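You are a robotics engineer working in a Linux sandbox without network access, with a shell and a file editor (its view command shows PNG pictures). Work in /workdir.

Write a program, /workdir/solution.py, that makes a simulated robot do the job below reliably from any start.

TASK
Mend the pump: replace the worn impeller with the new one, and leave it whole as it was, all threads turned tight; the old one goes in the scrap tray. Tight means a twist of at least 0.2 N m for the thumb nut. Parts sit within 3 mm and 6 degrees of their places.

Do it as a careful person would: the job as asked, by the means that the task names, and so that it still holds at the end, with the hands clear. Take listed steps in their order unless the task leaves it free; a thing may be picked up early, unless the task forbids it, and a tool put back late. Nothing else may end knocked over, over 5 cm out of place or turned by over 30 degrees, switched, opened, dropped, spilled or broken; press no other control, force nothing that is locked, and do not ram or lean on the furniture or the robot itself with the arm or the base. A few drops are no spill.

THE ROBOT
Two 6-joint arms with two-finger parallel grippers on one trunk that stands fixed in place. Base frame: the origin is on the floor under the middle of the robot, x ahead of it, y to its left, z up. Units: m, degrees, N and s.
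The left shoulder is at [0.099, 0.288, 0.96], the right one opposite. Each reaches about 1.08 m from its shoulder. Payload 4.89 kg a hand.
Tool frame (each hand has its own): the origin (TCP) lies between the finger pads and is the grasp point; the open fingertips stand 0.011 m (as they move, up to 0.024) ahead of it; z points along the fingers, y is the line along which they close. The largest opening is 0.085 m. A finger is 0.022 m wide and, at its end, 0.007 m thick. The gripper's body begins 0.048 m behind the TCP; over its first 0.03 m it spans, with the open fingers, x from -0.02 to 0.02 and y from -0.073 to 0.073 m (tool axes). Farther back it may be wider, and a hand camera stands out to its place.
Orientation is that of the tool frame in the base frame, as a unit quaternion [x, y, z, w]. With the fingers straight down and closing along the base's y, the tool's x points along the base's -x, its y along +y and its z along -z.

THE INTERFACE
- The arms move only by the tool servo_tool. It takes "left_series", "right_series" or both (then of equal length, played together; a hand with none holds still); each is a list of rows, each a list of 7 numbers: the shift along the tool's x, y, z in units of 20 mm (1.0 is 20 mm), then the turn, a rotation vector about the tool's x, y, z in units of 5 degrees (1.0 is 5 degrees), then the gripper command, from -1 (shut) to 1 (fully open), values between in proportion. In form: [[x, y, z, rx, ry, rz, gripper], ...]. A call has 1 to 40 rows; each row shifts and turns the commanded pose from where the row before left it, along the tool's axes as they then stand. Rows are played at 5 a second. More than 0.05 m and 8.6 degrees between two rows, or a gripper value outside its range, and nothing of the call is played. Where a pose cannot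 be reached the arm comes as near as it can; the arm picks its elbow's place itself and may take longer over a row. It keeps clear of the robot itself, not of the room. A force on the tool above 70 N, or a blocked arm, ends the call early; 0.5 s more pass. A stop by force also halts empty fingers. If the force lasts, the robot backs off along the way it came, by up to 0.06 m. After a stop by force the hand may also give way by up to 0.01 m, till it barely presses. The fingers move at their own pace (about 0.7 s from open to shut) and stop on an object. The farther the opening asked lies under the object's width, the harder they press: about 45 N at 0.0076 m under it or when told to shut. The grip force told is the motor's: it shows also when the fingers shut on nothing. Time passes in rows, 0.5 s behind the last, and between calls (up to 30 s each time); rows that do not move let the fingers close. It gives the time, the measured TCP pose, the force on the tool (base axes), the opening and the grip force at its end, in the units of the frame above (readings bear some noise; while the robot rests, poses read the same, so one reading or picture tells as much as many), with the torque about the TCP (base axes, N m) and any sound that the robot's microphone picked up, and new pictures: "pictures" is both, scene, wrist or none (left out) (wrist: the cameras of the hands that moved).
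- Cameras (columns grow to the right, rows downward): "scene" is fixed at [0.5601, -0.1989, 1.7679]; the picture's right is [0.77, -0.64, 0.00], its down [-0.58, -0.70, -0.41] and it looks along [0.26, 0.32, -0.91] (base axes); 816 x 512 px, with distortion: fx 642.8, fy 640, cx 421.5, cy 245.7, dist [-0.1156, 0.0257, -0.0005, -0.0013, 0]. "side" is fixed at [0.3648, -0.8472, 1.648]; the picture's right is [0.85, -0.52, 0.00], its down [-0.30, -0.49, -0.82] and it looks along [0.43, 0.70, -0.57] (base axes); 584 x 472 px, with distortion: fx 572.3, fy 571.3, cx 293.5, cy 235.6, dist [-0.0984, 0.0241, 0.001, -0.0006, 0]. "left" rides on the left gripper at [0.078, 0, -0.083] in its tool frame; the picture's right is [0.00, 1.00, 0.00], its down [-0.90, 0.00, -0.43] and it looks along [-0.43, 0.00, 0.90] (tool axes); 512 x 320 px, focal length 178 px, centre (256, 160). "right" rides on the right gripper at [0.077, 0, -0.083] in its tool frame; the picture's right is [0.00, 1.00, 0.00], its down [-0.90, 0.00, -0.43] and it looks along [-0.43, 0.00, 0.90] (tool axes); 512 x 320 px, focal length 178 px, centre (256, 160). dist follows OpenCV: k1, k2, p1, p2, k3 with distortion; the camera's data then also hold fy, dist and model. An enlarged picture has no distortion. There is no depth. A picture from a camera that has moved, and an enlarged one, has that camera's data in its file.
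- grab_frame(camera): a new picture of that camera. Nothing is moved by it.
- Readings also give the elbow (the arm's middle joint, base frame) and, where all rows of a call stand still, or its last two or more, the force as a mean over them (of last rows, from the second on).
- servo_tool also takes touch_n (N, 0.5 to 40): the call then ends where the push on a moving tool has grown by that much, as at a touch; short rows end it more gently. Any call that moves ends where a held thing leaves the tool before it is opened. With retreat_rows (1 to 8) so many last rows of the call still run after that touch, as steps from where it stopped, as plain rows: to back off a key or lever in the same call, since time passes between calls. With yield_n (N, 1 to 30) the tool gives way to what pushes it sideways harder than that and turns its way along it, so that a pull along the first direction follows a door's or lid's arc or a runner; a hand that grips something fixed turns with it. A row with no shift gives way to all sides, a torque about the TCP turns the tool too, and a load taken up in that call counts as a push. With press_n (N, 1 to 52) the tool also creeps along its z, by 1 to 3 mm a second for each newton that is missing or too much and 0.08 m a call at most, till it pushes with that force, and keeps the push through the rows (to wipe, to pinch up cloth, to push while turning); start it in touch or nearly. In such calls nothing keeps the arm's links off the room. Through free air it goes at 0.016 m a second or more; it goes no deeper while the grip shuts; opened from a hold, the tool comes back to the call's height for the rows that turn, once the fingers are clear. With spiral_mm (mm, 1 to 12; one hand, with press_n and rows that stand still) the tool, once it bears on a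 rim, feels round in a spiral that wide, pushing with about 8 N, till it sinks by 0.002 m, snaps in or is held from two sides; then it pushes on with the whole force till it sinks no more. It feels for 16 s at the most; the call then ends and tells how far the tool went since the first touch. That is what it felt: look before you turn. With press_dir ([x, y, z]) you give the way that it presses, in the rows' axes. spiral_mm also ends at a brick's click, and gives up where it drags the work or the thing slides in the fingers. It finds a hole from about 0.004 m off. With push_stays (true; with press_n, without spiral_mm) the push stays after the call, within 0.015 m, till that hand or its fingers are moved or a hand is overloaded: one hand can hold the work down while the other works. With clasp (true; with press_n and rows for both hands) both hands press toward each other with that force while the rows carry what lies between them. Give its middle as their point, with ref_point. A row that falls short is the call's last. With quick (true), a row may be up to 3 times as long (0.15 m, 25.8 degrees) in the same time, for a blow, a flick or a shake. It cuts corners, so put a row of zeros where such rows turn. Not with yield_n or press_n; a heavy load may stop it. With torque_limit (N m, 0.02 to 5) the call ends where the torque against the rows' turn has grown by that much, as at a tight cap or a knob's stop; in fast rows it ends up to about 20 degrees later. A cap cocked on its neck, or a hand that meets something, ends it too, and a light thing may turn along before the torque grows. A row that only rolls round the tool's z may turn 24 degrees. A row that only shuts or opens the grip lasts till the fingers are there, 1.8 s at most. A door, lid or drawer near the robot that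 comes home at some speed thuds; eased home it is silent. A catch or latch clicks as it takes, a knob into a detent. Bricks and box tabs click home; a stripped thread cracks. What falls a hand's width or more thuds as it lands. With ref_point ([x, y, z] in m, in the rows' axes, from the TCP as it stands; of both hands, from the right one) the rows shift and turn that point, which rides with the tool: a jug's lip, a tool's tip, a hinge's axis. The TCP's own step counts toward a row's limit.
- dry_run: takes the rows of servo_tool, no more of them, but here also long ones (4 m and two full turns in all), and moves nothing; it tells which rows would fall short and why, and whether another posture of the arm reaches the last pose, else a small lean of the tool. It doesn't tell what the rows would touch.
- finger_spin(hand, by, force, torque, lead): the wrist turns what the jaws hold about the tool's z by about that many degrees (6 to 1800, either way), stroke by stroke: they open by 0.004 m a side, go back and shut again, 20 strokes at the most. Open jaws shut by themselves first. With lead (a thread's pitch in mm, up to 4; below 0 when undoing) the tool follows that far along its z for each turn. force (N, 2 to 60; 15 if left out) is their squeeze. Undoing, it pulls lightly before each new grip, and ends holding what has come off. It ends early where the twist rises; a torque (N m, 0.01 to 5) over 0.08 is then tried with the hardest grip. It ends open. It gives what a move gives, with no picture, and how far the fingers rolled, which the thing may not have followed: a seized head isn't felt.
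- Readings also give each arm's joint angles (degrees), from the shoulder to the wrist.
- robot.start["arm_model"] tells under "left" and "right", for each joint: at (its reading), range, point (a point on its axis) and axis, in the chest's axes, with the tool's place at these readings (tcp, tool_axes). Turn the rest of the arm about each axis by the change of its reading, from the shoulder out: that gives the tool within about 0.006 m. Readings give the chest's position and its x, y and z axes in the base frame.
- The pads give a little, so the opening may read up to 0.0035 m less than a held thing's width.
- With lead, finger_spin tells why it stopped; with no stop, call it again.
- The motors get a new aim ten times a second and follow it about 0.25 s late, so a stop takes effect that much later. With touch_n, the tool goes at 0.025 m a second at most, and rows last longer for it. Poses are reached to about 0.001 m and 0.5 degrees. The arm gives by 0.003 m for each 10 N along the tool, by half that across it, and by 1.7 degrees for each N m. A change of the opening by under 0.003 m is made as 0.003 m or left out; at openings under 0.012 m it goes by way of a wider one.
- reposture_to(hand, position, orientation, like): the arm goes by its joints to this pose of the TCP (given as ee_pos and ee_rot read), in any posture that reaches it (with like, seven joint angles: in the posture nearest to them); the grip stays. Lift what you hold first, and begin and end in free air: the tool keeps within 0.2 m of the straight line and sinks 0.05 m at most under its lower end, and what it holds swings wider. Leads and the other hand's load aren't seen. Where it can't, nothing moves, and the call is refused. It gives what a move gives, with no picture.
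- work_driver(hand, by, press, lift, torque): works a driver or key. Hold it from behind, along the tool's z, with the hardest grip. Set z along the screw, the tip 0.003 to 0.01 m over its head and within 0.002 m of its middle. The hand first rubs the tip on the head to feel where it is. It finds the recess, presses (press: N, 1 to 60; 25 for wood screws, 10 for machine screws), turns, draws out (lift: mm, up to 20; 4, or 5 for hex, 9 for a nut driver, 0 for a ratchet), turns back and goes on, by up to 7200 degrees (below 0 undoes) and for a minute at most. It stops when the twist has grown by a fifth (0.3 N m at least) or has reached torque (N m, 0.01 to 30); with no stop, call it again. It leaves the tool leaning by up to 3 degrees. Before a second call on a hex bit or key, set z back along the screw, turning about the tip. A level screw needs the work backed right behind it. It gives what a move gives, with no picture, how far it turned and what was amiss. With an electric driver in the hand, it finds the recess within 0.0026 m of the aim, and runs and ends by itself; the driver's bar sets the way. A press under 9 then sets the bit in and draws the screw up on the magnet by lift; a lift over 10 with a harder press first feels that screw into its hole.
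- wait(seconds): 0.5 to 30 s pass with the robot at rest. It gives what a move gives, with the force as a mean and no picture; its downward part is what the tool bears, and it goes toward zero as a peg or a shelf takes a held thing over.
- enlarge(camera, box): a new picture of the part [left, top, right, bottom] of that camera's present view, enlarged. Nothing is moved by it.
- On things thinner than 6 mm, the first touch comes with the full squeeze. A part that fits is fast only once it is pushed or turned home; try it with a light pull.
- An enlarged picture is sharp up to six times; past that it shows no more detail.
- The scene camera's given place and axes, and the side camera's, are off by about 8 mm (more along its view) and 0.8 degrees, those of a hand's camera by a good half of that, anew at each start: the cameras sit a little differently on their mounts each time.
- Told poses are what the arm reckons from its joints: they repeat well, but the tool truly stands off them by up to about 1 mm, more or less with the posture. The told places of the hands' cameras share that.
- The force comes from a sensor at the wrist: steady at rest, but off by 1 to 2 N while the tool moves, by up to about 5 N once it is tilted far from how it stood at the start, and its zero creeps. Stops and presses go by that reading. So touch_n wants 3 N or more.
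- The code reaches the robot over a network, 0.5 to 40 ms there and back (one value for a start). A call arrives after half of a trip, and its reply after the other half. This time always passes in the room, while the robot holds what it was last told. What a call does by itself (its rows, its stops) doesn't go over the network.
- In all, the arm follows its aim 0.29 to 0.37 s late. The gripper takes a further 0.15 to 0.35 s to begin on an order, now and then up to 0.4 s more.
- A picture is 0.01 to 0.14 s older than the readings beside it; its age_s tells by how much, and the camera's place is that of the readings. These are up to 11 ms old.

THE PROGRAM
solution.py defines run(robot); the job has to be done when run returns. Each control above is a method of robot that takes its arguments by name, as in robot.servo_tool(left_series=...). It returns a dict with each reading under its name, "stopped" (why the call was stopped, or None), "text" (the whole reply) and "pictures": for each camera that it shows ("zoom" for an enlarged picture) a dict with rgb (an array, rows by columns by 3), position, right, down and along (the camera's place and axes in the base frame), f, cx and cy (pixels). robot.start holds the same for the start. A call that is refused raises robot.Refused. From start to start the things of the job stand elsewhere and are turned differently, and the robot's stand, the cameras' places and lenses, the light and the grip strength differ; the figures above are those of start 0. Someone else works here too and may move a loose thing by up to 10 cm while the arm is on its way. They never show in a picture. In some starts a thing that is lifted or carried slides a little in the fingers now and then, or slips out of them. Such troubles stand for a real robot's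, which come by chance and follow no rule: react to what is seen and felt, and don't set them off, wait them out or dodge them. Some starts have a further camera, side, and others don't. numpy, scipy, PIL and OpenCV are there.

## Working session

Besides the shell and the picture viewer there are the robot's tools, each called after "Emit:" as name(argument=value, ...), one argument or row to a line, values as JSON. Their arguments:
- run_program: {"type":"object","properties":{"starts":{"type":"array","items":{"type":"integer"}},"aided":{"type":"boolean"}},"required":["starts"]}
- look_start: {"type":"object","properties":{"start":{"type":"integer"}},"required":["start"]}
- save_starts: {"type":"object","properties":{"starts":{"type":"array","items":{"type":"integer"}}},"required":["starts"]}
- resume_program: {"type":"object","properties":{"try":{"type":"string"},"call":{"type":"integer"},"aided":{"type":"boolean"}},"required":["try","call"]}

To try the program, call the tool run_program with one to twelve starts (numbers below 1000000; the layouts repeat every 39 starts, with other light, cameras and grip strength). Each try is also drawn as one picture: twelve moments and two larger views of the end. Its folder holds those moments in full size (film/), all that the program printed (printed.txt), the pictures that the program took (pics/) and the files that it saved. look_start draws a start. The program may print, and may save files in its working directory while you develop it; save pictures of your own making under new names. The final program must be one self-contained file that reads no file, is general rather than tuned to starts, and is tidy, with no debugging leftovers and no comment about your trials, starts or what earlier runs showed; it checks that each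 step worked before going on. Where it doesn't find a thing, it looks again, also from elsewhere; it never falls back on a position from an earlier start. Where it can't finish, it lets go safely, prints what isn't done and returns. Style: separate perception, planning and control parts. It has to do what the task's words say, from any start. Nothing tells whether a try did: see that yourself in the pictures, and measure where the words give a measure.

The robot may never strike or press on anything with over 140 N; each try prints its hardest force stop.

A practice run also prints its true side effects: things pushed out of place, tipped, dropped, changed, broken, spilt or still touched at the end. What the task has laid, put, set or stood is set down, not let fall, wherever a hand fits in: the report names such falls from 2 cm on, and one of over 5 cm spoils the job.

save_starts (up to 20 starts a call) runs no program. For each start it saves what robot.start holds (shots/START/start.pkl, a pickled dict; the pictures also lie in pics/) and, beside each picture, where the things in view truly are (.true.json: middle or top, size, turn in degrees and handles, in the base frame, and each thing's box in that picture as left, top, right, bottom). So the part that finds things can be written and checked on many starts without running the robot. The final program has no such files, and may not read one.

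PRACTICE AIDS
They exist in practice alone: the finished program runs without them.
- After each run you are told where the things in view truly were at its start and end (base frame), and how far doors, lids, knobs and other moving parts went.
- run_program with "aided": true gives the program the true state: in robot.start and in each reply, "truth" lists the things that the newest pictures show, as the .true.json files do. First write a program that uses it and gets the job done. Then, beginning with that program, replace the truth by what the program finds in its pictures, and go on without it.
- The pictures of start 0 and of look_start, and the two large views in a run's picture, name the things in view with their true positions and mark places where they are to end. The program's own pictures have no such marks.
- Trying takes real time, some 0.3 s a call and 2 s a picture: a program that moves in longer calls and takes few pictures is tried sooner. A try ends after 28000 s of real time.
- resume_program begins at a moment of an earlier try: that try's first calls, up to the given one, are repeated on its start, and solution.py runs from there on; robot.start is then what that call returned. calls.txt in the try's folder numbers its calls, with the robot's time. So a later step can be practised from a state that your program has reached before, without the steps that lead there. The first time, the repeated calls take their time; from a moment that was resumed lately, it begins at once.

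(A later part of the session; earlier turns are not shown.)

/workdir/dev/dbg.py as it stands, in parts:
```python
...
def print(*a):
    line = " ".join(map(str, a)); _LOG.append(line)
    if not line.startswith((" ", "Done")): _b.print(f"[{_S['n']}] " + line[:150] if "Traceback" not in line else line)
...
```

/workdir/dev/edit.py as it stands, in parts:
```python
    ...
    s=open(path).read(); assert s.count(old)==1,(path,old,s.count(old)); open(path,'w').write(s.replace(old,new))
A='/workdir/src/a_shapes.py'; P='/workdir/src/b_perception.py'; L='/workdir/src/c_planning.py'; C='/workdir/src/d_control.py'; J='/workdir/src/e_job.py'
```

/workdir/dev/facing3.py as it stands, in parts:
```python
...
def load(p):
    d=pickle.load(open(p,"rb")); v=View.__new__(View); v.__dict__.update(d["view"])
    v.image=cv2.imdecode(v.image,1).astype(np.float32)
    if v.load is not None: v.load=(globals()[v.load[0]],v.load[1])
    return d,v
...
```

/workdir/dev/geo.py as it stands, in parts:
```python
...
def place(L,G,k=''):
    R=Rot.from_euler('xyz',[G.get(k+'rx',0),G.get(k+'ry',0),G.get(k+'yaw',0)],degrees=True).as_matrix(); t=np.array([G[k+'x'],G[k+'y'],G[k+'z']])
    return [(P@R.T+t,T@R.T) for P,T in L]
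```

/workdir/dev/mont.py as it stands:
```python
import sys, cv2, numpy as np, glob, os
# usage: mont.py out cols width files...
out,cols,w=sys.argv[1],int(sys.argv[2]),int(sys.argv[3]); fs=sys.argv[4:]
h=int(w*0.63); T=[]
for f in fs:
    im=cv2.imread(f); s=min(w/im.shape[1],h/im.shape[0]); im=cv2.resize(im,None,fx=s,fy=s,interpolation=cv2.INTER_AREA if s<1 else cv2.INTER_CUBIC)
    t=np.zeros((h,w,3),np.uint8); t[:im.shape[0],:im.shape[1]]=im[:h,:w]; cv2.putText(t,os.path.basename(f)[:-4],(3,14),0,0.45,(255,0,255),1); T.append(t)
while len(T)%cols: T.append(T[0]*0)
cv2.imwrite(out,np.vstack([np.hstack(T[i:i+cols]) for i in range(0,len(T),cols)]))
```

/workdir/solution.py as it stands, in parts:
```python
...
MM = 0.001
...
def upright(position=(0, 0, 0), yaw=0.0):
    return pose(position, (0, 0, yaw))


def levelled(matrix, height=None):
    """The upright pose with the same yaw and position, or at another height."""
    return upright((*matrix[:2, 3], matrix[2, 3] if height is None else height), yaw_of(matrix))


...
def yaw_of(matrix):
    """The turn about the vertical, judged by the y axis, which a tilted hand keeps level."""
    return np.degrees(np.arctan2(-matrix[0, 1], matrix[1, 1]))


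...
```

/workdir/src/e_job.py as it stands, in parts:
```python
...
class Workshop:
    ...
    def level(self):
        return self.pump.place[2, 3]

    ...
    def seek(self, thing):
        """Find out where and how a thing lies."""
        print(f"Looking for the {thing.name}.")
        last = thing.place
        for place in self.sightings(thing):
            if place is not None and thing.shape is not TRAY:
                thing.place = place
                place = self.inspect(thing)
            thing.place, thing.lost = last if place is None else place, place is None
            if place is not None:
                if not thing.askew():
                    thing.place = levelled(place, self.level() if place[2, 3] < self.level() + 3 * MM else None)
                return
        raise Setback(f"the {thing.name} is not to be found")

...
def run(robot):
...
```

```bash
cd /workdir && python3 - <<'E'
import glob,json
for f in sorted(glob.glob("shots/*/pics/*.true.json"))[:40]:
    for t in json.load(open(f)) if isinstance(json.load(open(f)),list) else json.load(open(f)).get("things",[]):
        if "plate" in t["name"]: print(f,t); raise SystemExit
E
ls runs/041_start243926/pics/*.png | xargs -n1 basename | tr '\n' ' '; echo; ls runs/*/o*PLATE*.jpg | wc -l; grep -h "truth inlet plate" runs/*/log.txt | awk '{for(i=1;i<=NF;i++) if($i=="tilt") print $(i+1)}' | sort -n | uniq -c | tail -8; grep -l "truth inlet plate.*tilt 1[0-9][0-9]" runs/*/log.txt
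```

```text
000_left.png 000_right.png 000_scene.png 000_side.png 001_left.png 002_right.png 006_scene.png 007_side.png 010_zoom.png 019_zoom.png 022_zoom.png 024_zoom.png 027_zoom.png 029_zoom.png 033_zoom.png 039_zoom.png 093_zoom.png 099_zoom.png 102_zoom.png 151_zoom.png 156_zoom.png 161_zoom.png 164_zoom.png 171_zoom.png 177_zoom.png 181_zoom.png 184_zoom.png 191_zoom.png 196_zoom.png 201_zoom.png 203_zoom.png 206_zoom.png 212_zoom.png 218_zoom.png 222_zoom.png 226_zoom.png 231_zoom.png 233_zoom.png 239_zoom.png 240_zoom.png 243_zoom.png 248_zoom.png 256_left.png 257_zoom.png 260_zoom.png 262_zoom.png 267_zoom.png 270_zoom.png 276_zoom.png 283_zoom.png 287_zoom.png 291_zoom.png 298_left.png 299_zoom.png 303_zoom.png 305_zoom.png 309_zoom.png 312_zoom.png 319_zoom.png 327_zoom.png 331_zoom.png 334_zoom.png 341_zoom.png 351_zoom.png 356_zoom.png 359_zoom.png 365_zoom.png 395_zoom.png 398_zoom.png 404_zoom.png 441_zoom.png 444_zoom.png 456_zoom.png 459_zoom.png 503_zoom.png 506_zoom.png 529_zoom.png 
1221
      2 75
      1 77
      1 78
      1 86
      6 89
      1 91
      1 120
     13 180
runs/017_start41/log.txt
runs/017_start43/log.txt
runs/018_start41/log.txt
runs/018_start43/log.txt
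runs/022_start48/log.txt
runs/022_start51/log.txt
runs/022_start57/log.txt
```

```bash
cd /workdir && python3 - <<'E'
import glob,os,re,subprocess
P=sorted(glob.glob("runs/041_start11781/pics/*.png"))
P=[p for p in P if 85<int(os.path.basename(p)[:3])<320]
print(len(P))
subprocess.run(["python3","dev/mont.py","/tmp/m.png","7","270",*P[:56]])
E
```

```text
44
```

View /tmp/m.png

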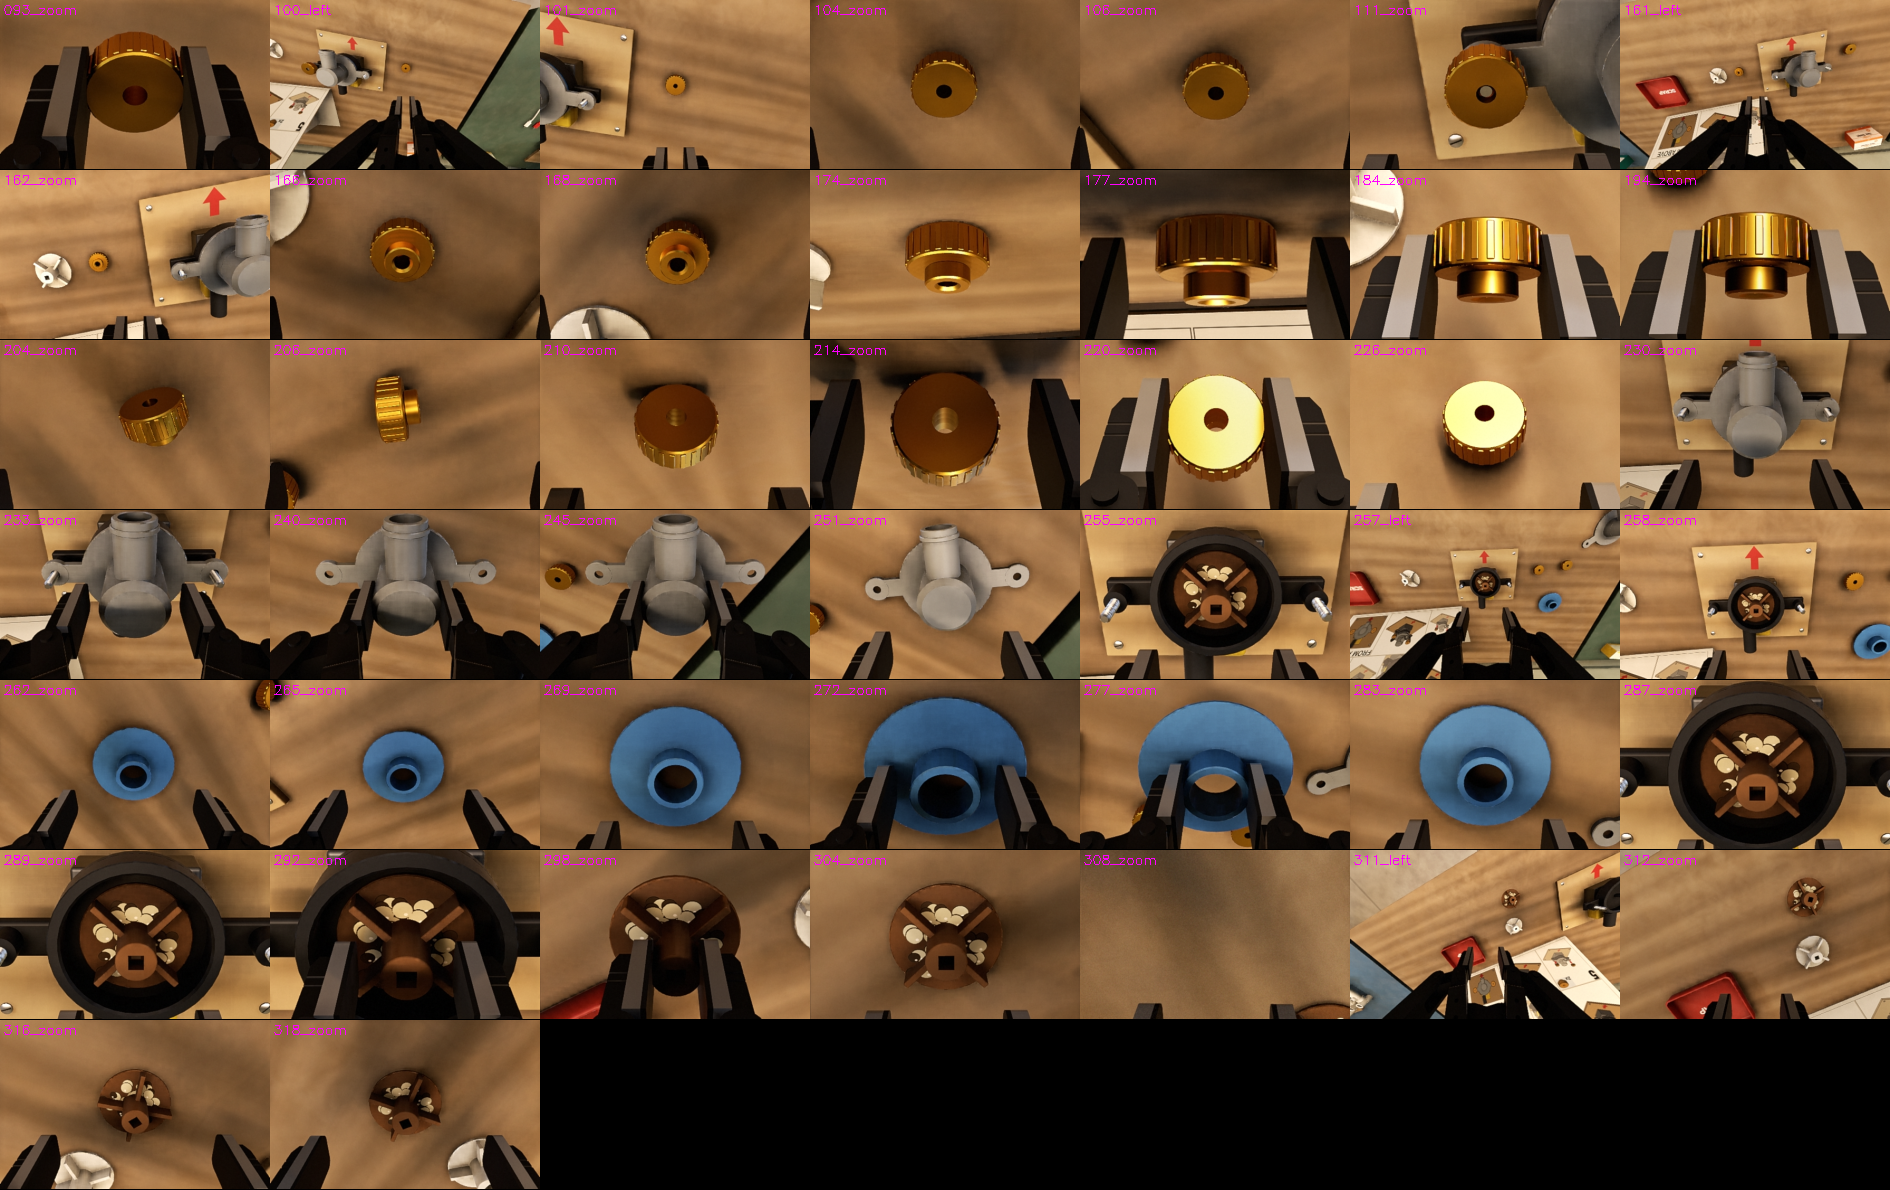

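```bash
cd /workdir && grep -rl "inlet plate" shots/*/ --include=*.true.json | head -1 | xargs python3 -c "
import json,sys
j=json.load(open(sys.argv[1])); j=j if isinstance(j,list) else next(v for v in j.values() if isinstance(v,list))
for t in j:
    if 'plate' in t['name'] or 'cover' in t['name']: print(t)"
python3 - <<'E'
import glob,pickle,cv2,numpy as np,subprocess
out=[];seen={}
for p in sorted(glob.glob("runs/0[12][2789]_*/v*_PLATE.pkl")):
    try: d=pickle.load(open(p,"rb"))
    except Exception: continue
    r=d["result"]
    if r is None or d["view"]["focal"][0]<380: continue
    lean=np.degrees(np.arccos(np.clip(r[2,2],-1,1)))
    k=(p.split("/")[1],int(lean//45))
    if lean>50 and seen.get(k,0)<1:
        seen[k]=1; f=f"/tmp/pl{len(out)}_{lean:.0f}.png"; cv2.imwrite(f,cv2.imdecode(d["view"]["image"],1)); out.append(f)
out=out[:9]+["runs/041_start11781/pics/269_zoom.png","runs/041_start243926/pics/327_zoom.png","runs/041_start243926/pics/312_zoom.png"]
subprocess.run(["python3","dev/mont.py","/tmp/m.png","4","460",*out])
E
```

```text
{'name': 'inlet plate', 'centre': [0.885, 0.26, 0.799], 'size': [0.076, 0.076, 0.025], 'yaw': -90.0, 'tilt': 0, 'foot_top_z': [0.787, 0.812], 'box': [251, 333, 288, 345]}
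{'name': 'pump cover', 'centre': [0.879, 0.26, 0.821], 'size': [0.139, 0.091, 0.05], 'yaw': -90.0, 'tilt': 0, 'foot_top_z': [0.796, 0.846], 'box': [229, 293, 295, 352]}
```

View /tmp/m.png

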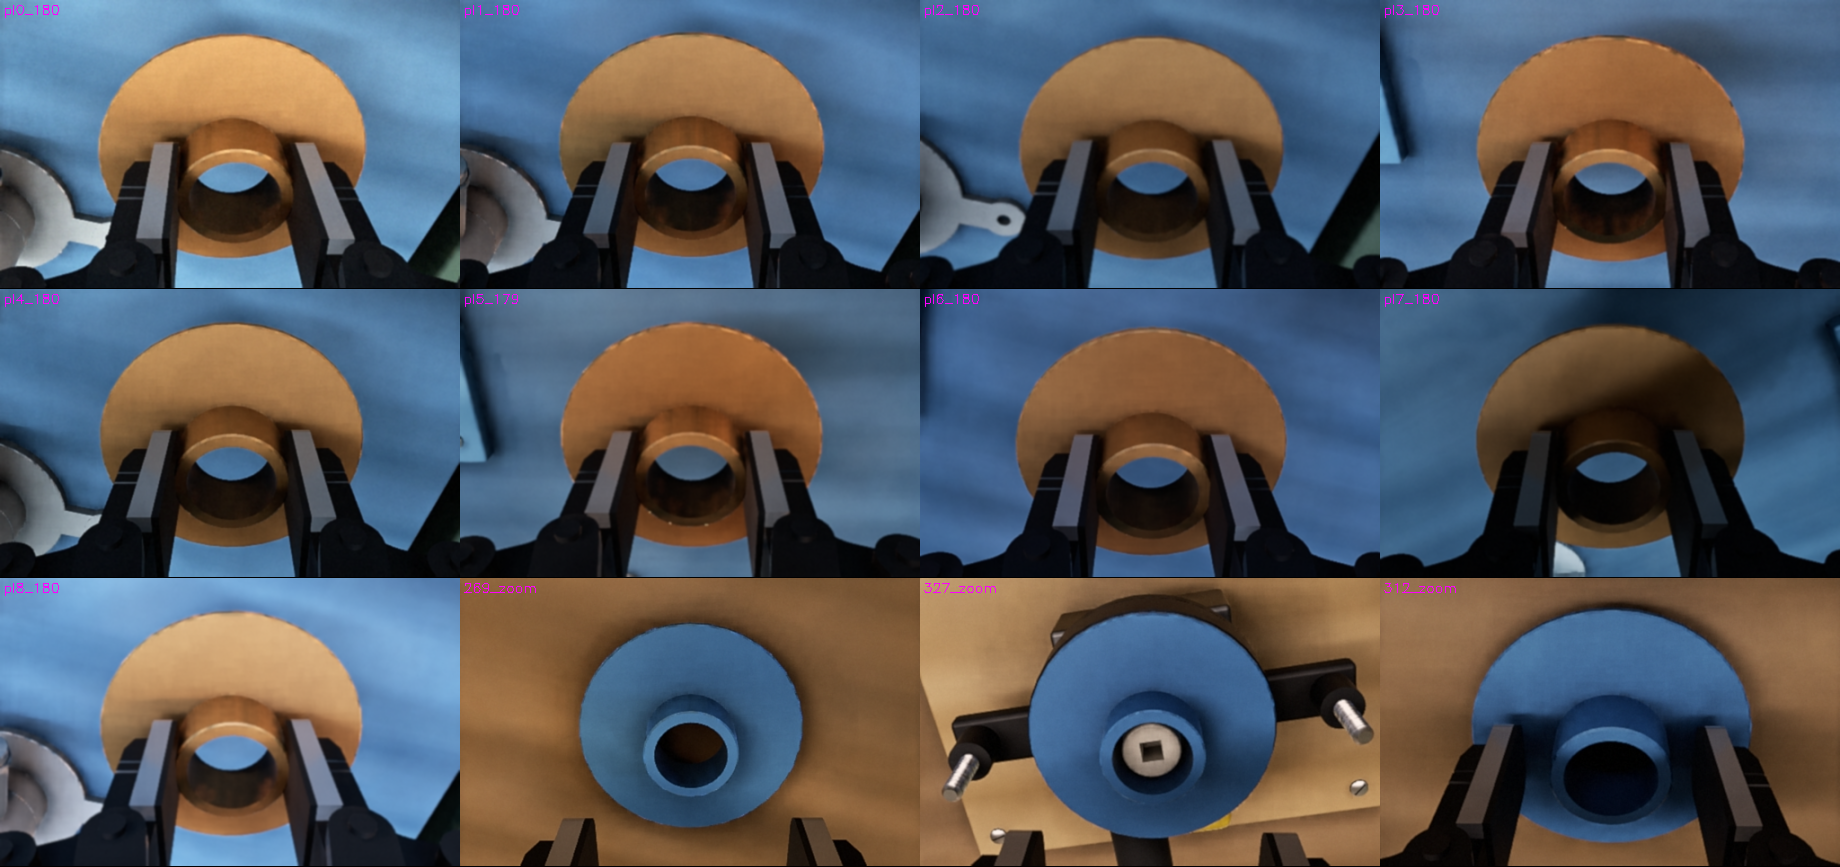

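```bash
cd /workdir && python3 - <<'E'
import glob,pickle,cv2,numpy as np,subprocess
out=[];seen={}
for p in sorted(glob.glob("runs/0*/v*_PLATE.pkl")):
    if "_held_" in p: continue
    try: d=pickle.load(open(p,"rb"))
    except Exception: continue
    r=d["result"]
    if r is None or d["view"]["focal"][0]<300: continue
    lean=np.degrees(np.arccos(np.clip(r[2,2],-1,1)))
    k=(p.split("/")[1],int(lean//60))
    if lean>60 and seen.get(k,0)<2:
        seen[k]=seen.get(k,0)+1; f=f"/tmp/pu{len(out)}_{lean:.0f}.png"; cv2.imwrite(f,cv2.imdecode(d["view"]["image"],1)[:,:,::-1]); out.append(f)
print(len(out))
subprocess.run(["python3","dev/mont.py","/tmp/m.png","4","460",*out[:16]])
E
```

```text
16
```

View /tmp/m.png

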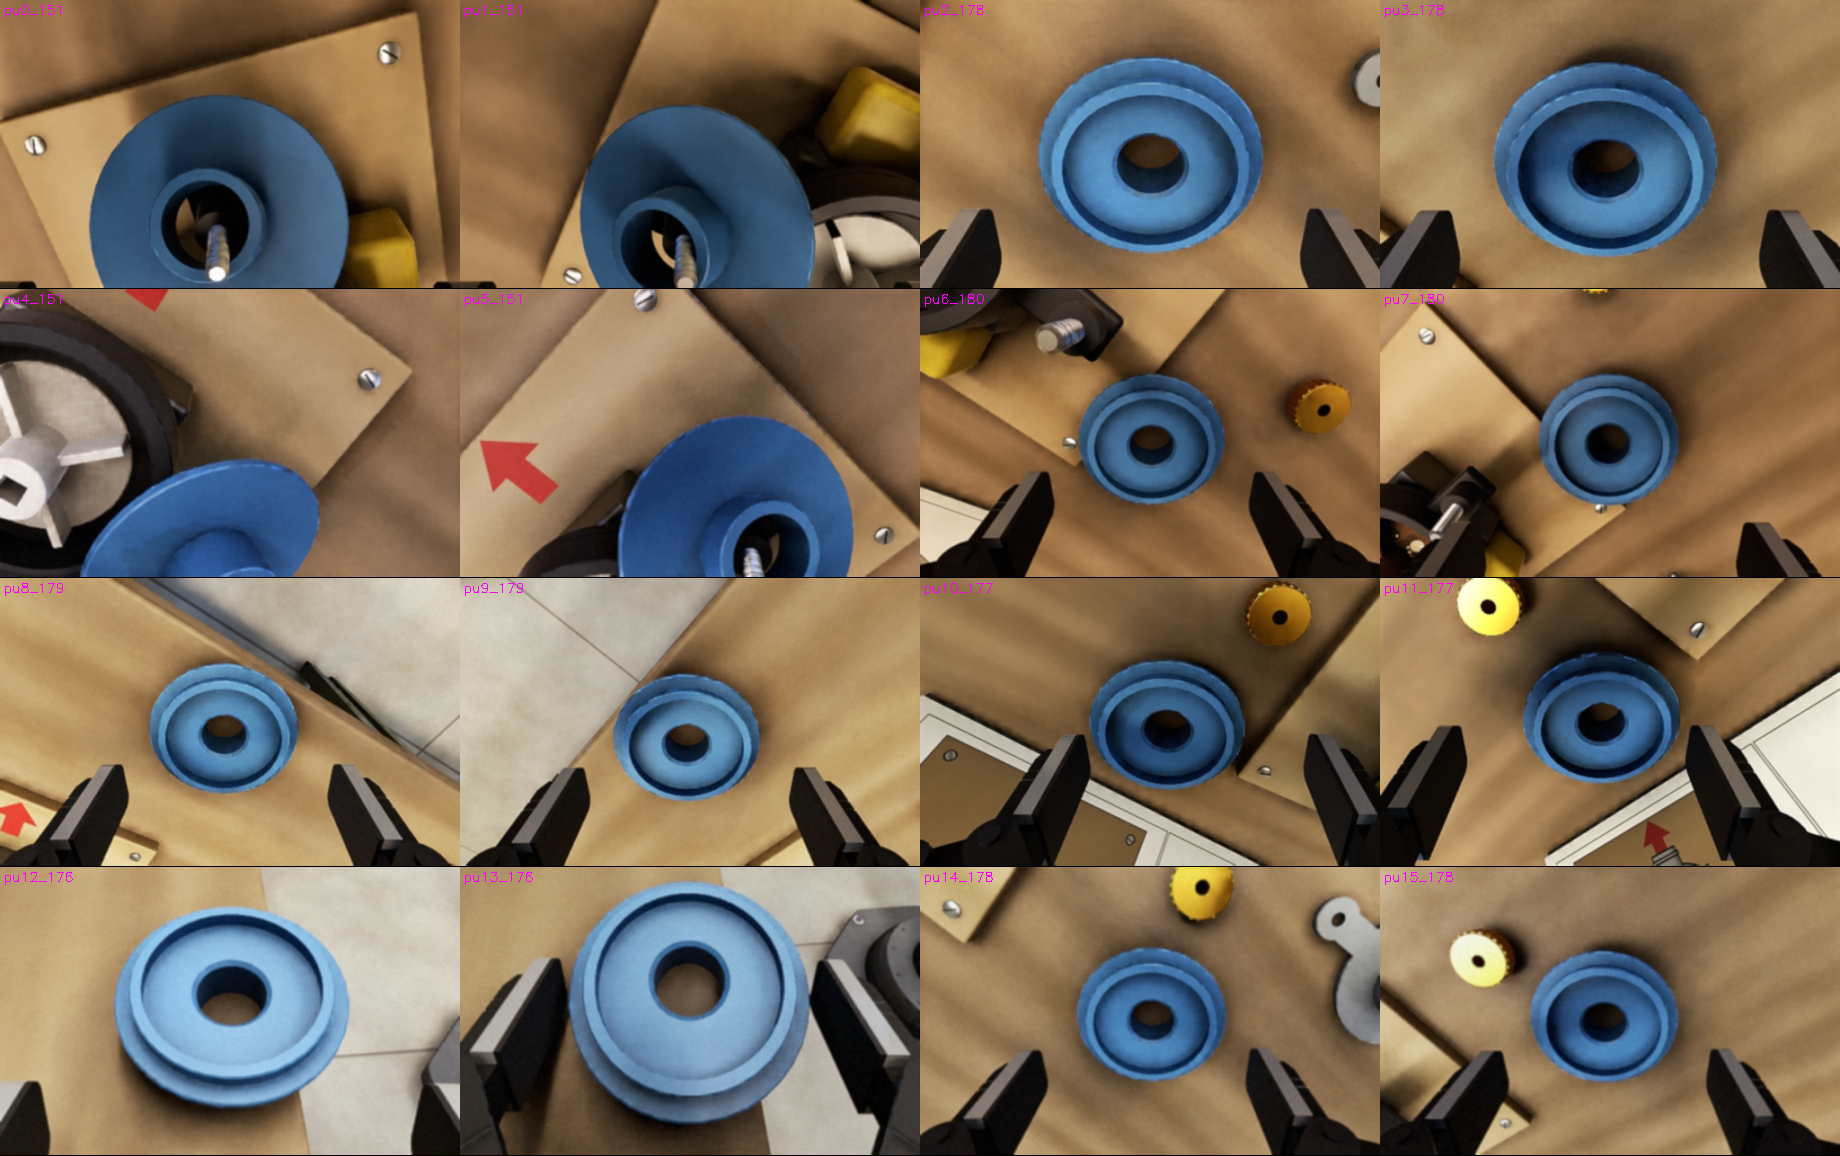

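```bash
cd /workdir && python3 - <<'E'
def sub(path, old, new):
    s=open(path).read(); assert s.count(old)==1,(path,old,s.count(old)); open(path,"w").write(s.replace(old,new))
sub("src/e_job.py",
'''        """Find out where and how a thing lies."""
''','''        """Find out where and how a thing lies. A round thing shows no turn, so it is taken to have kept its last."""
''')
sub("src/e_job.py",
'''                    thing.place = levelled(place, self.level() if place[2, 3] < self.level() + 3 * MM else None)
''','''                    height = self.level() if place[2, 3] < self.level() + 3 * MM else place[2, 3]
                    thing.place = upright((*place[:2, 3], height), yaw_of(place if thing.shape.period else last))
''')
E
dev/build.sh clean && python3 dev/names.py | grep -v "unused local"; awk 'length>120' solution.py | wc -l; diff dev/final_041.py solution.py; cp solution.py dev/final_042.py; md5sum solution.py; python3 -c "
import random,glob
used={int(p.split('start')[1]) for p in glob.glob('runs/*_start*')}
random.seed(42)
out=[];seen=set()
for want in (10,11,30,37): 
    n=random.randrange(60,25000)*39+want; out.append(n); seen.add(want)
while len(out)<11:
    n=random.randrange(2000,999999)
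    if n%39 not in seen and n not in used:
        seen.add(n%39); out.append(n)
print(out,[n%39 for n in out], set(out)&used)"
```

```text
1816 solution.py
unused run
0
1392c1392
<         """Find out where and how a thing lies."""
---
>         """Find out where and how a thing lies. A round thing shows no turn, so it is taken to have kept its last."""
1402c1402,1403
<                     thing.place = levelled(place, self.level() if place[2, 3] < self.level() + 3 * MM else None)
---
>                     height = self.level() if place[2, 3] < self.level() + 3 * MM else place[2, 3]
>                     thing.place = upright((*place[:2, 3], height), yaw_of(place if thing.shape.period else last))
6da173edbb12fa3ad3766ba3ec0ee868  solution.py
[819478, 144623, 34311, 950038, 290389, 258787, 236053, 148316, 774246, 109473, 711570] [10, 11, 30, 37, 34, 22, 25, 38, 18, 0, 15] set()
```

Emit:
run_program(
  starts=[688455,819478,144623,34311,950038,290389,258787,236053,148316,774246,109473,711570],
  aided=false,
)

```text
start 688455: the program ran to its end; ended at 818 s after 443 calls; force stops 0; side effects: none; picture: runs/042_start688455/film.png
truly, at the start (base frame, m): new impeller middle [0.7, -0.109, 0.739], turned 43.0 degrees; pump cover middle [0.829, 0.16, 0.821], turned -90.0 degrees; thumb nut middle [0.835, 0.22, 0.809], turned -90.0 degrees; thumb nut middle [0.835, 0.1, 0.809], turned -90.0 degrees; scrap tray top [0.922, -0.016, 0.729], turned -148.0 degrees
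truly, at the end (base frame, m): new impeller middle [0.835, 0.16, 0.791], turned 90.0 degrees; inlet plate middle [0.835, 0.16, 0.799], turned -90.0 degrees; pump cover middle [0.829, 0.159, 0.821], turned -90.0 degrees; thumb nut middle [0.835, 0.22, 0.81], turned -62.0 degrees; thumb nut middle [0.835, 0.1, 0.809], turned -177.0 degrees; worn impeller middle [0.921, -0.016, 0.743], turned -75.0 degrees; scrap tray top [0.922, -0.016, 0.729], turned -148.0 degrees
Done: find the pump, the new impeller and the tray.
Done: take off the first nut.
Done: take off the second nut.
Setback: the cover slipped out of the fingers.
Looking for the cover.
Done: take off the cover.
Done: take off the inlet plate.
Done: put the worn impeller in the scrap tray.
Done: fit the new impeller.
Done: fit the inlet plate.
Done: fit the cover.
Done: make sure of the inlet plate.
Done: start the first nut.
Done: screw down the second nut.
Done: screw down the first nut.
The first nut bears a twist of 0.38 N m.
The second nut bears a twist of 0.36 N m.
Done: tighten both nuts.

start 819478: the program ran to its end; ended at 855 s after 470 calls; force stops 0; side effects: none; picture: runs/042_start819478/film.png
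truly, at the start (base frame, m): new impeller middle [0.888, -0.019, 0.739], turned 14.0 degrees; pump cover middle [0.879, 0.11, 0.821], turned -90.0 degrees; thumb nut middle [0.885, 0.17, 0.809], turned -90.0 degrees; thumb nut middle [0.885, 0.05, 0.809], turned -90.0 degrees; scrap tray top [0.803, -0.24, 0.729], turned -107.0 degrees
truly, at the end (base frame, m): new impeller middle [0.885, 0.11, 0.791], turned -91.0 degrees; inlet plate middle [0.886, 0.11, 0.799], turned -90.0 degrees; pump cover middle [0.879, 0.109, 0.821], turned -90.0 degrees; thumb nut middle [0.885, 0.17, 0.81], turned -59.0 degrees; thumb nut middle [0.885, 0.05, 0.809], turned 169.0 degrees; worn impeller middle [0.801, -0.239, 0.743], turned -90.0 degrees; scrap tray top [0.803, -0.24, 0.729], turned -107.0 degrees
Done: find the pump, the new impeller and the tray.
Done: take off the first nut.
Done: take off the second nut.
Done: take off the cover.
Done: take off the inlet plate.
Setback: the worn impeller is not seen between the fingers.
Looking for the worn impeller.
Done: put the worn impeller in the scrap tray.
Done: fit the new impeller.
Done: fit the inlet plate.
Done: fit the cover.
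Done: make sure of the inlet plate.
Done: start the first nut.
Done: screw down the second nut.
Done: screw down the first nut.
The first nut bears a twist of 0.38 N m.
The second nut bears a twist of 0.43 N m.
Done: tighten both nuts.

start 144623: the program ran to its end; ended at 806 s after 429 calls; force stops 0; side effects: none; picture: runs/042_start144623/film.png
truly, at the start (base frame, m): new impeller middle [0.791, -0.089, 0.739], turned 57.0 degrees; pump cover middle [0.879, 0.11, 0.821], turned -90.0 degrees; thumb nut middle [0.885, 0.17, 0.809], turned -90.0 degrees; thumb nut middle [0.885, 0.05, 0.809], turned -90.0 degrees; scrap tray top [0.905, -0.33, 0.729], turned -90.0 degrees; scrap tray middle [0.905, -0.33, 0.737], turned -90.0 degrees
truly, at the end (base frame, m): new impeller middle [0.885, 0.11, 0.791], turned 90.0 degrees; pump cover middle [0.879, 0.109, 0.821], turned -90.0 degrees; thumb nut middle [0.885, 0.17, 0.81], turned -28.0 degrees; thumb nut middle [0.885, 0.05, 0.809], turned 154.0 degrees; worn impeller middle [0.905, -0.33, 0.743], turned -90.0 degrees; scrap tray top [0.905, -0.33, 0.729], turned -90.0 degrees
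Done: find the pump, the new impeller and the tray.
Done: take off the first nut.
Done: take off the second nut.
Done: take off the cover.
Done: take off the inlet plate.
Done: put the worn impeller in the scrap tray.
Done: fit the new impeller.
Done: fit the inlet plate.
Done: fit the cover.
Done: make sure of the inlet plate.
Done: start the first nut.
Done: screw down the second nut.
Done: screw down the first nut.
The first nut bears a twist of 0.36 N m.
The second nut bears a twist of 0.38 N m.
Done: tighten both nuts.

start 34311: the program ran to its end; ended at 828 s after 457 calls; force stops 0; side effects: none; picture: runs/042_start34311/film.png
truly, at the start (base frame, m): new impeller middle [0.793, -0.142, 0.739], turned -72.0 degrees; pump cover middle [0.829, 0.16, 0.821], turned -90.0 degrees; thumb nut middle [0.835, 0.22, 0.809], turned -90.0 degrees; thumb nut middle [0.835, 0.1, 0.809], turned -90.0 degrees; scrap tray top [0.855, -0.28, 0.729], turned -90.0 degrees; scrap tray middle [0.855, -0.28, 0.737], turned -90.0 degrees
truly, at the end (base frame, m): new impeller middle [0.835, 0.16, 0.791], turned -90.0 degrees; inlet plate middle [0.835, 0.16, 0.799], turned -90.0 degrees; pump cover middle [0.829, 0.159, 0.821], turned -90.0 degrees; thumb nut middle [0.835, 0.22, 0.81], turned -63.0 degrees; thumb nut middle [0.835, 0.1, 0.809], turned 165.0 degrees; worn impeller middle [0.855, -0.28, 0.743], turned -90.0 degrees; scrap tray top [0.855, -0.28, 0.729], turned -90.0 degrees
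Done: find the pump, the new impeller and the tray.
Done: take off the first nut.
Done: take off the second nut.
Done: take off the cover.
Done: take off the inlet plate.
Done: put the worn impeller in the scrap tray.
Done: fit the new impeller.
Done: fit the inlet plate.
Done: fit the cover.
Done: make sure of the inlet plate.
Looking for the first nut.
Done: start the first nut.
Done: screw down the second nut.
Done: screw down the first nut.
The first nut bears a twist of 0.38 N m.
The second nut bears a twist of 0.38 N m.
Done: tighten both nuts.

start 950038: the program ran to its end; ended at 841 s after 452 calls; force stops 0; side effects: none; picture: runs/042_start950038/film.png
truly, at the start (base frame, m): new impeller middle [0.761, -0.033, 0.739], turned 20.0 degrees; pump cover middle [0.879, 0.11, 0.821], turned -90.0 degrees; thumb nut middle [0.885, 0.17, 0.809], turned -90.0 degrees; thumb nut middle [0.885, 0.05, 0.809], turned -90.0 degrees; scrap tray top [0.905, -0.33, 0.729], turned -90.0 degrees
truly, at the end (base frame, m): new impeller middle [0.885, 0.109, 0.791], turned 90.0 degrees; pump cover middle [0.879, 0.109, 0.821], turned -90.0 degrees; thumb nut middle [0.885, 0.17, 0.81], turned 12.0 degrees; thumb nut middle [0.885, 0.05, 0.809], turned 124.0 degrees; worn impeller middle [0.902, -0.33, 0.743], turned -90.0 degrees; scrap tray top [0.905, -0.33, 0.729], turned -90.0 degrees
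Done: find the pump, the new impeller and the tray.
Done: take off the first nut.
Done: take off the second nut.
Done: take off the cover.
Done: take off the inlet plate.
Setback: the worn impeller slipped out of the fingers.
Looking for the worn impeller.
Done: put the worn impeller in the scrap tray.
Done: fit the new impeller.
Done: fit the inlet plate.
Done: fit the cover.
Done: make sure of the inlet plate.
Done: start the first nut.
Done: screw down the second nut.
Done: screw down the first nut.
The first nut bears a twist of 0.37 N m.
The second nut bears a twist of 0.36 N m.
Done: tighten both nuts.

start 290389: the program ran to its end; ended at 789 s after 439 calls; force stops 0; side effects: none; picture: runs/042_start290389/film.png
truly, at the start (base frame, m): new impeller middle [0.79, 0.032, 0.739], turned -4.0 degrees; pump cover middle [0.879, 0.21, 0.821], turned -90.0 degrees; thumb nut middle [0.885, 0.27, 0.809], turned -90.0 degrees; thumb nut middle [0.885, 0.15, 0.809], turned -90.0 degrees; scrap tray top [0.905, -0.23, 0.729], turned -90.0 degrees; scrap tray middle [0.905, -0.23, 0.737], turned -90.0 degrees
truly, at the end (base frame, m): new impeller middle [0.885, 0.209, 0.791], turned 0.0 degrees; pump cover middle [0.879, 0.209, 0.821], turned -90.0 degrees; thumb nut middle [0.885, 0.27, 0.81], turned -64.0 degrees; thumb nut middle [0.885, 0.15, 0.809], turned 169.0 degrees; worn impeller middle [0.907, -0.23, 0.743], turned -180.0 degrees; scrap tray top [0.905, -0.23, 0.729], turned -90.0 degrees
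Done: find the pump, the new impeller and the tray.
Done: take off the first nut.
Done: take off the second nut.
Done: take off the cover.
Done: take off the inlet plate.
Done: put the worn impeller in the scrap tray.
Done: fit the new impeller.
Done: fit the inlet plate.
Done: fit the cover.
Done: make sure of the inlet plate.
Done: start the first nut.
Done: screw down the second nut.
Done: screw down the first nut.
The first nut bears a twist of 0.37 N m.
The second nut bears a twist of 0.36 N m.
Done: tighten both nuts.

start 258787: the program ran to its end; ended at 848 s after 464 calls; force stops 0; side effects: none; picture: runs/042_start258787/film.png
truly, at the start (base frame, m): new impeller middle [0.912, 0.012, 0.739], turned -37.0 degrees; pump cover middle [0.879, 0.16, 0.821], turned -90.0 degrees; thumb nut middle [0.885, 0.22, 0.809], turned -90.0 degrees; thumb nut middle [0.885, 0.1, 0.809], turned -90.0 degrees; scrap tray top [0.905, -0.28, 0.729], turned -90.0 degrees
truly, at the end (base frame, m): new impeller middle [0.885, 0.16, 0.791], turned 0.0 degrees; inlet plate middle [0.885, 0.16, 0.799], turned -93.0 degrees; pump cover middle [0.879, 0.159, 0.821], turned -90.0 degrees; thumb nut middle [0.885, 0.22, 0.81], turned -48.0 degrees; thumb nut middle [0.885, 0.1, 0.809], turned 168.0 degrees; worn impeller middle [0.905, -0.281, 0.743], turned -90.0 degrees; scrap tray top [0.905, -0.28, 0.729], turned -90.0 degrees
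Done: find the pump, the new impeller and the tray.
Done: take off the first nut.
Done: take off the second nut.
Setback: the cover slipped out of the fingers.
Looking for the cover.
The cover lies tilted by 6 degrees.
Done: take off the cover.
Done: take off the inlet plate.
Done: put the worn impeller in the scrap tray.
Done: fit the new impeller.
Done: fit the inlet plate.
Done: fit the cover.
Done: make sure of the inlet plate.
Done: start the first nut.
Done: screw down the second nut.
Done: screw down the first nut.
The first nut bears a twist of 0.36 N m.
The second nut bears a twist of 0.43 N m.
Done: tighten both nuts.

start 236053: the program ran to its end; ended at 814 s after 425 calls; force stops 0; side effects: none; picture: runs/042_start236053/film.png
truly, at the start (base frame, m): new impeller middle [0.809, -0.035, 0.739], turned 80.0 degrees; pump cover middle [0.829, 0.16, 0.821], turned -90.0 degrees; thumb nut middle [0.835, 0.22, 0.809], turned -90.0 degrees; thumb nut middle [0.835, 0.1, 0.809], turned -90.0 degrees; scrap tray top [0.855, -0.28, 0.729], turned -90.0 degrees; scrap tray middle [0.855, -0.28, 0.737], turned -90.0 degrees
truly, at the end (base frame, m): new impeller middle [0.835, 0.16, 0.791], turned 90.0 degrees; inlet plate middle [0.836, 0.16, 0.799], turned -90.0 degrees; pump cover middle [0.829, 0.159, 0.821], turned -90.0 degrees; thumb nut middle [0.835, 0.22, 0.81], turned -48.0 degrees; thumb nut middle [0.835, 0.1, 0.809], turned 159.0 degrees; worn impeller middle [0.854, -0.28, 0.743], turned 172.0 degrees; scrap tray top [0.855, -0.28, 0.729], turned -90.0 degrees
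Done: find the pump, the new impeller and the tray.
Done: take off the first nut.
Done: take off the second nut.
Done: take off the cover.
The inlet plate has come away with the cover.
The inlet plate has come away with the cover.
Done: take off the inlet plate.
Done: put the worn impeller in the scrap tray.
Done: fit the new impeller.
Done: fit the inlet plate.
Done: fit the cover.
Done: make sure of the inlet plate.
Done: start the first nut.
Done: screw down the second nut.
Done: screw down the first nut.
The first nut bears a twist of 0.36 N m.
The second nut bears a twist of 0.42 N m.
Done: tighten both nuts.

start 148316: the program ran to its end; ended at 852 s after 464 calls; force stops 0; side effects: none; picture: runs/042_start148316/film.png
truly, at the start (base frame, m): new impeller middle [0.894, 0.08, 0.739], turned 0.0 degrees; inlet plate middle [0.835, 0.21, 0.799], turned -90.0 degrees; pump cover middle [0.829, 0.21, 0.821], turned -90.0 degrees; thumb nut middle [0.835, 0.27, 0.809], turned -90.0 degrees; thumb nut middle [0.835, 0.15, 0.809], turned -90.0 degrees; scrap tray top [0.882, -0.095, 0.729], turned 110.0 degrees
truly, at the end (base frame, m): new impeller middle [0.835, 0.21, 0.791], turned 90.0 degrees; inlet plate middle [0.836, 0.211, 0.799], turned -90.0 degrees; pump cover middle [0.829, 0.21, 0.821], turned -90.0 degrees; thumb nut middle [0.835, 0.27, 0.81], turned -57.0 degrees; thumb nut middle [0.835, 0.15, 0.809], turned 147.0 degrees; worn impeller middle [0.88, -0.096, 0.743], turned -82.0 degrees; scrap tray top [0.882, -0.095, 0.729], turned 110.0 degrees
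Done: find the pump, the new impeller and the tray.
Done: take off the first nut.
Done: take off the second nut.
Done: take off the cover.
Done: take off the inlet plate.
Done: put the worn impeller in the scrap tray.
Setback: the new impeller slipped out of the fingers.
Looking for the new impeller.
The new impeller lies tilted by 10 degrees.
Done: fit the new impeller.
Done: fit the inlet plate.
Done: fit the cover.
Done: make sure of the inlet plate.
Done: start the first nut.
Done: screw down the second nut.
Done: screw down the first nut.
The first nut bears a twist of 0.38 N m.
The second nut bears a twist of 0.43 N m.
Done: tighten both nuts.

start 774246: the program ran to its end; ended at 878 s after 478 calls; force stops 0; side effects: none; picture: runs/042_start774246/film.png
truly, at the start (base frame, m): new impeller middle [0.678, -0.13, 0.739], turned -117.0 degrees; pump cover middle [0.829, 0.16, 0.821], turned -90.0 degrees; thumb nut middle [0.835, 0.22, 0.809], turned -90.0 degrees; thumb nut middle [0.835, 0.1, 0.809], turned -90.0 degrees; scrap tray top [0.855, -0.28, 0.729], turned -90.0 degrees
truly, at the end (base frame, m): new impeller middle [0.835, 0.16, 0.791], turned -91.0 degrees; pump cover middle [0.829, 0.159, 0.821], turned -90.0 degrees; thumb nut middle [0.835, 0.22, 0.81], turned -62.0 degrees; thumb nut middle [0.835, 0.1, 0.809], turned 167.0 degrees; worn impeller middle [0.855, -0.28, 0.743], turned -90.0 degrees; scrap tray top [0.855, -0.28, 0.729], turned -90.0 degrees
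Done: find the pump, the new impeller and the tray.
Setback: the first nut slipped out of the fingers.
Looking for the first nut.
Done: take off the first nut.
Done: take off the second nut.
Done: take off the cover.
Done: take off the inlet plate.
Setback: the worn impeller slipped out of the fingers.
Looking for the worn impeller.
Done: put the worn impeller in the scrap tray.
Done: fit the new impeller.
Done: fit the inlet plate.
Setback: the cover does not sit in the fingers as it should.
Done: fit the cover.
Done: make sure of the inlet plate.
Done: start the first nut.
Done: screw down the second nut.
Done: screw down the first nut.
The first nut bears a twist of 0.44 N m.
The second nut bears a twist of 0.37 N m.
Done: tighten both nuts.

start 109473: the program ran to its end; ended at 774 s after 422 calls; force stops 0; side effects: none; picture: runs/042_start109473/film.png
truly, at the start (base frame, m): new impeller middle [0.679, 0.171, 0.739], turned 104.0 degrees; pump cover middle [0.829, 0.16, 0.821], turned -90.0 degrees; thumb nut middle [0.835, 0.22, 0.809], turned -90.0 degrees; thumb nut middle [0.835, 0.1, 0.809], turned -90.0 degrees; scrap tray top [0.873, -0.06, 0.729], turned -120.0 degrees
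truly, at the end (base frame, m): new impeller middle [0.835, 0.16, 0.791], turned 90.0 degrees; pump cover middle [0.829, 0.16, 0.821], turned -90.0 degrees; thumb nut middle [0.835, 0.22, 0.81], turned -64.0 degrees; thumb nut middle [0.835, 0.1, 0.809], turned 166.0 degrees; worn impeller middle [0.872, -0.06, 0.743], turned -75.0 degrees; scrap tray top [0.873, -0.06, 0.729], turned -121.0 degrees
Done: find the pump, the new impeller and the tray.
Done: take off the first nut.
Done: take off the second nut.
Done: take off the cover.
Done: take off the inlet plate.
Done: put the worn impeller in the scrap tray.
Done: fit the new impeller.
Done: fit the inlet plate.
Done: fit the cover.
Done: make sure of the inlet plate.
Done: start the first nut.
Done: screw down the second nut.
Done: screw down the first nut.
The first nut bears a twist of 0.39 N m.
The second nut bears a twist of 0.40 N m.
Done: tighten both nuts.

start 711570: the program ran to its end; ended at 891 s after 489 calls; force stops 0; side effects: none; picture: runs/042_start711570/film.png
truly, at the start (base frame, m): new impeller middle [0.827, -0.163, 0.739], turned -77.0 degrees; pump cover middle [0.829, 0.11, 0.821], turned -90.0 degrees; thumb nut middle [0.835, 0.17, 0.809], turned -90.0 degrees; thumb nut middle [0.835, 0.05, 0.809], turned -90.0 degrees; scrap tray top [0.855, -0.33, 0.729], turned -90.0 degrees; scrap tray middle [0.855, -0.33, 0.737], turned -90.0 degrees
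truly, at the end (base frame, m): new impeller middle [0.835, 0.11, 0.791], turned -89.0 degrees; inlet plate middle [0.835, 0.11, 0.799], turned -76.0 degrees; pump cover middle [0.829, 0.11, 0.821], turned -91.0 degrees; thumb nut middle [0.835, 0.17, 0.81], turned -59.0 degrees; thumb nut middle [0.835, 0.05, 0.809], turned 165.0 degrees; worn impeller middle [0.855, -0.33, 0.743], turned -90.0 degrees; scrap tray top [0.855, -0.33, 0.729], turned -90.0 degrees
Done: find the pump, the new impeller and the tray.
Done: take off the first nut.
Done: take off the second nut.
Setback: something is in the way of the cover.
Done: take off the cover.
Looking for the inlet plate.
Done: take off the inlet plate.
Setback: the worn impeller is not seen between the fingers.
Looking for the worn impeller.
Done: put the worn impeller in the scrap tray.
Done: fit the new impeller.
Done: fit the inlet plate.
Done: fit the cover.
Done: make sure of the inlet plate.
Done: start the first nut.
Done: screw down the second nut.
Done: screw down the first nut.
The first nut bears a twist of 0.37 N m.
The second nut bears a twist of 0.45 N m.
Done: tighten both nuts.
```

```bash
cd /workdir && python3 - <<'E'
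import cv2,numpy as np,glob,os,subprocess
T=[]
for s in (688455, 819478, 144623, 34311, 950038, 290389, 258787, 236053, 148316, 774246, 109473, 711570):
    im=cv2.imread(f"runs/042_start{s}/film.png")[600:1000,0:640].copy()
    cv2.putText(im,str(s),(5,390),0,0.8,(255,0,255),2); T.append(im)
cv2.imwrite("/tmp/end.png",np.vstack([np.hstack(T[i:i+3]) for i in range(0,12,3)]))
P=[p for p in sorted(glob.glob("runs/042_start711570/pics/*.png")) if 155<int(os.path.basename(p)[:3])<215]
subprocess.run(["python3","dev/mont.py","/tmp/m.png","5","370",*P[:15]])
E
tail -12 runs/042_start950038/calls.txt | tr '\n' ';'
```

```text
441 823.1 s servo_tool;442 824.4 s servo_tool;443 825.7 s servo_tool;444 826.9 s servo_tool;445 828.2 s servo_tool;446 829.5 s servo_tool;447 830.5 s servo_tool;448 834.2 s servo_tool;449 834.2 s enlarge;450 835.6 s servo_tool;451 837.1 s servo_tool;452 841.2 s servo_tool;
```

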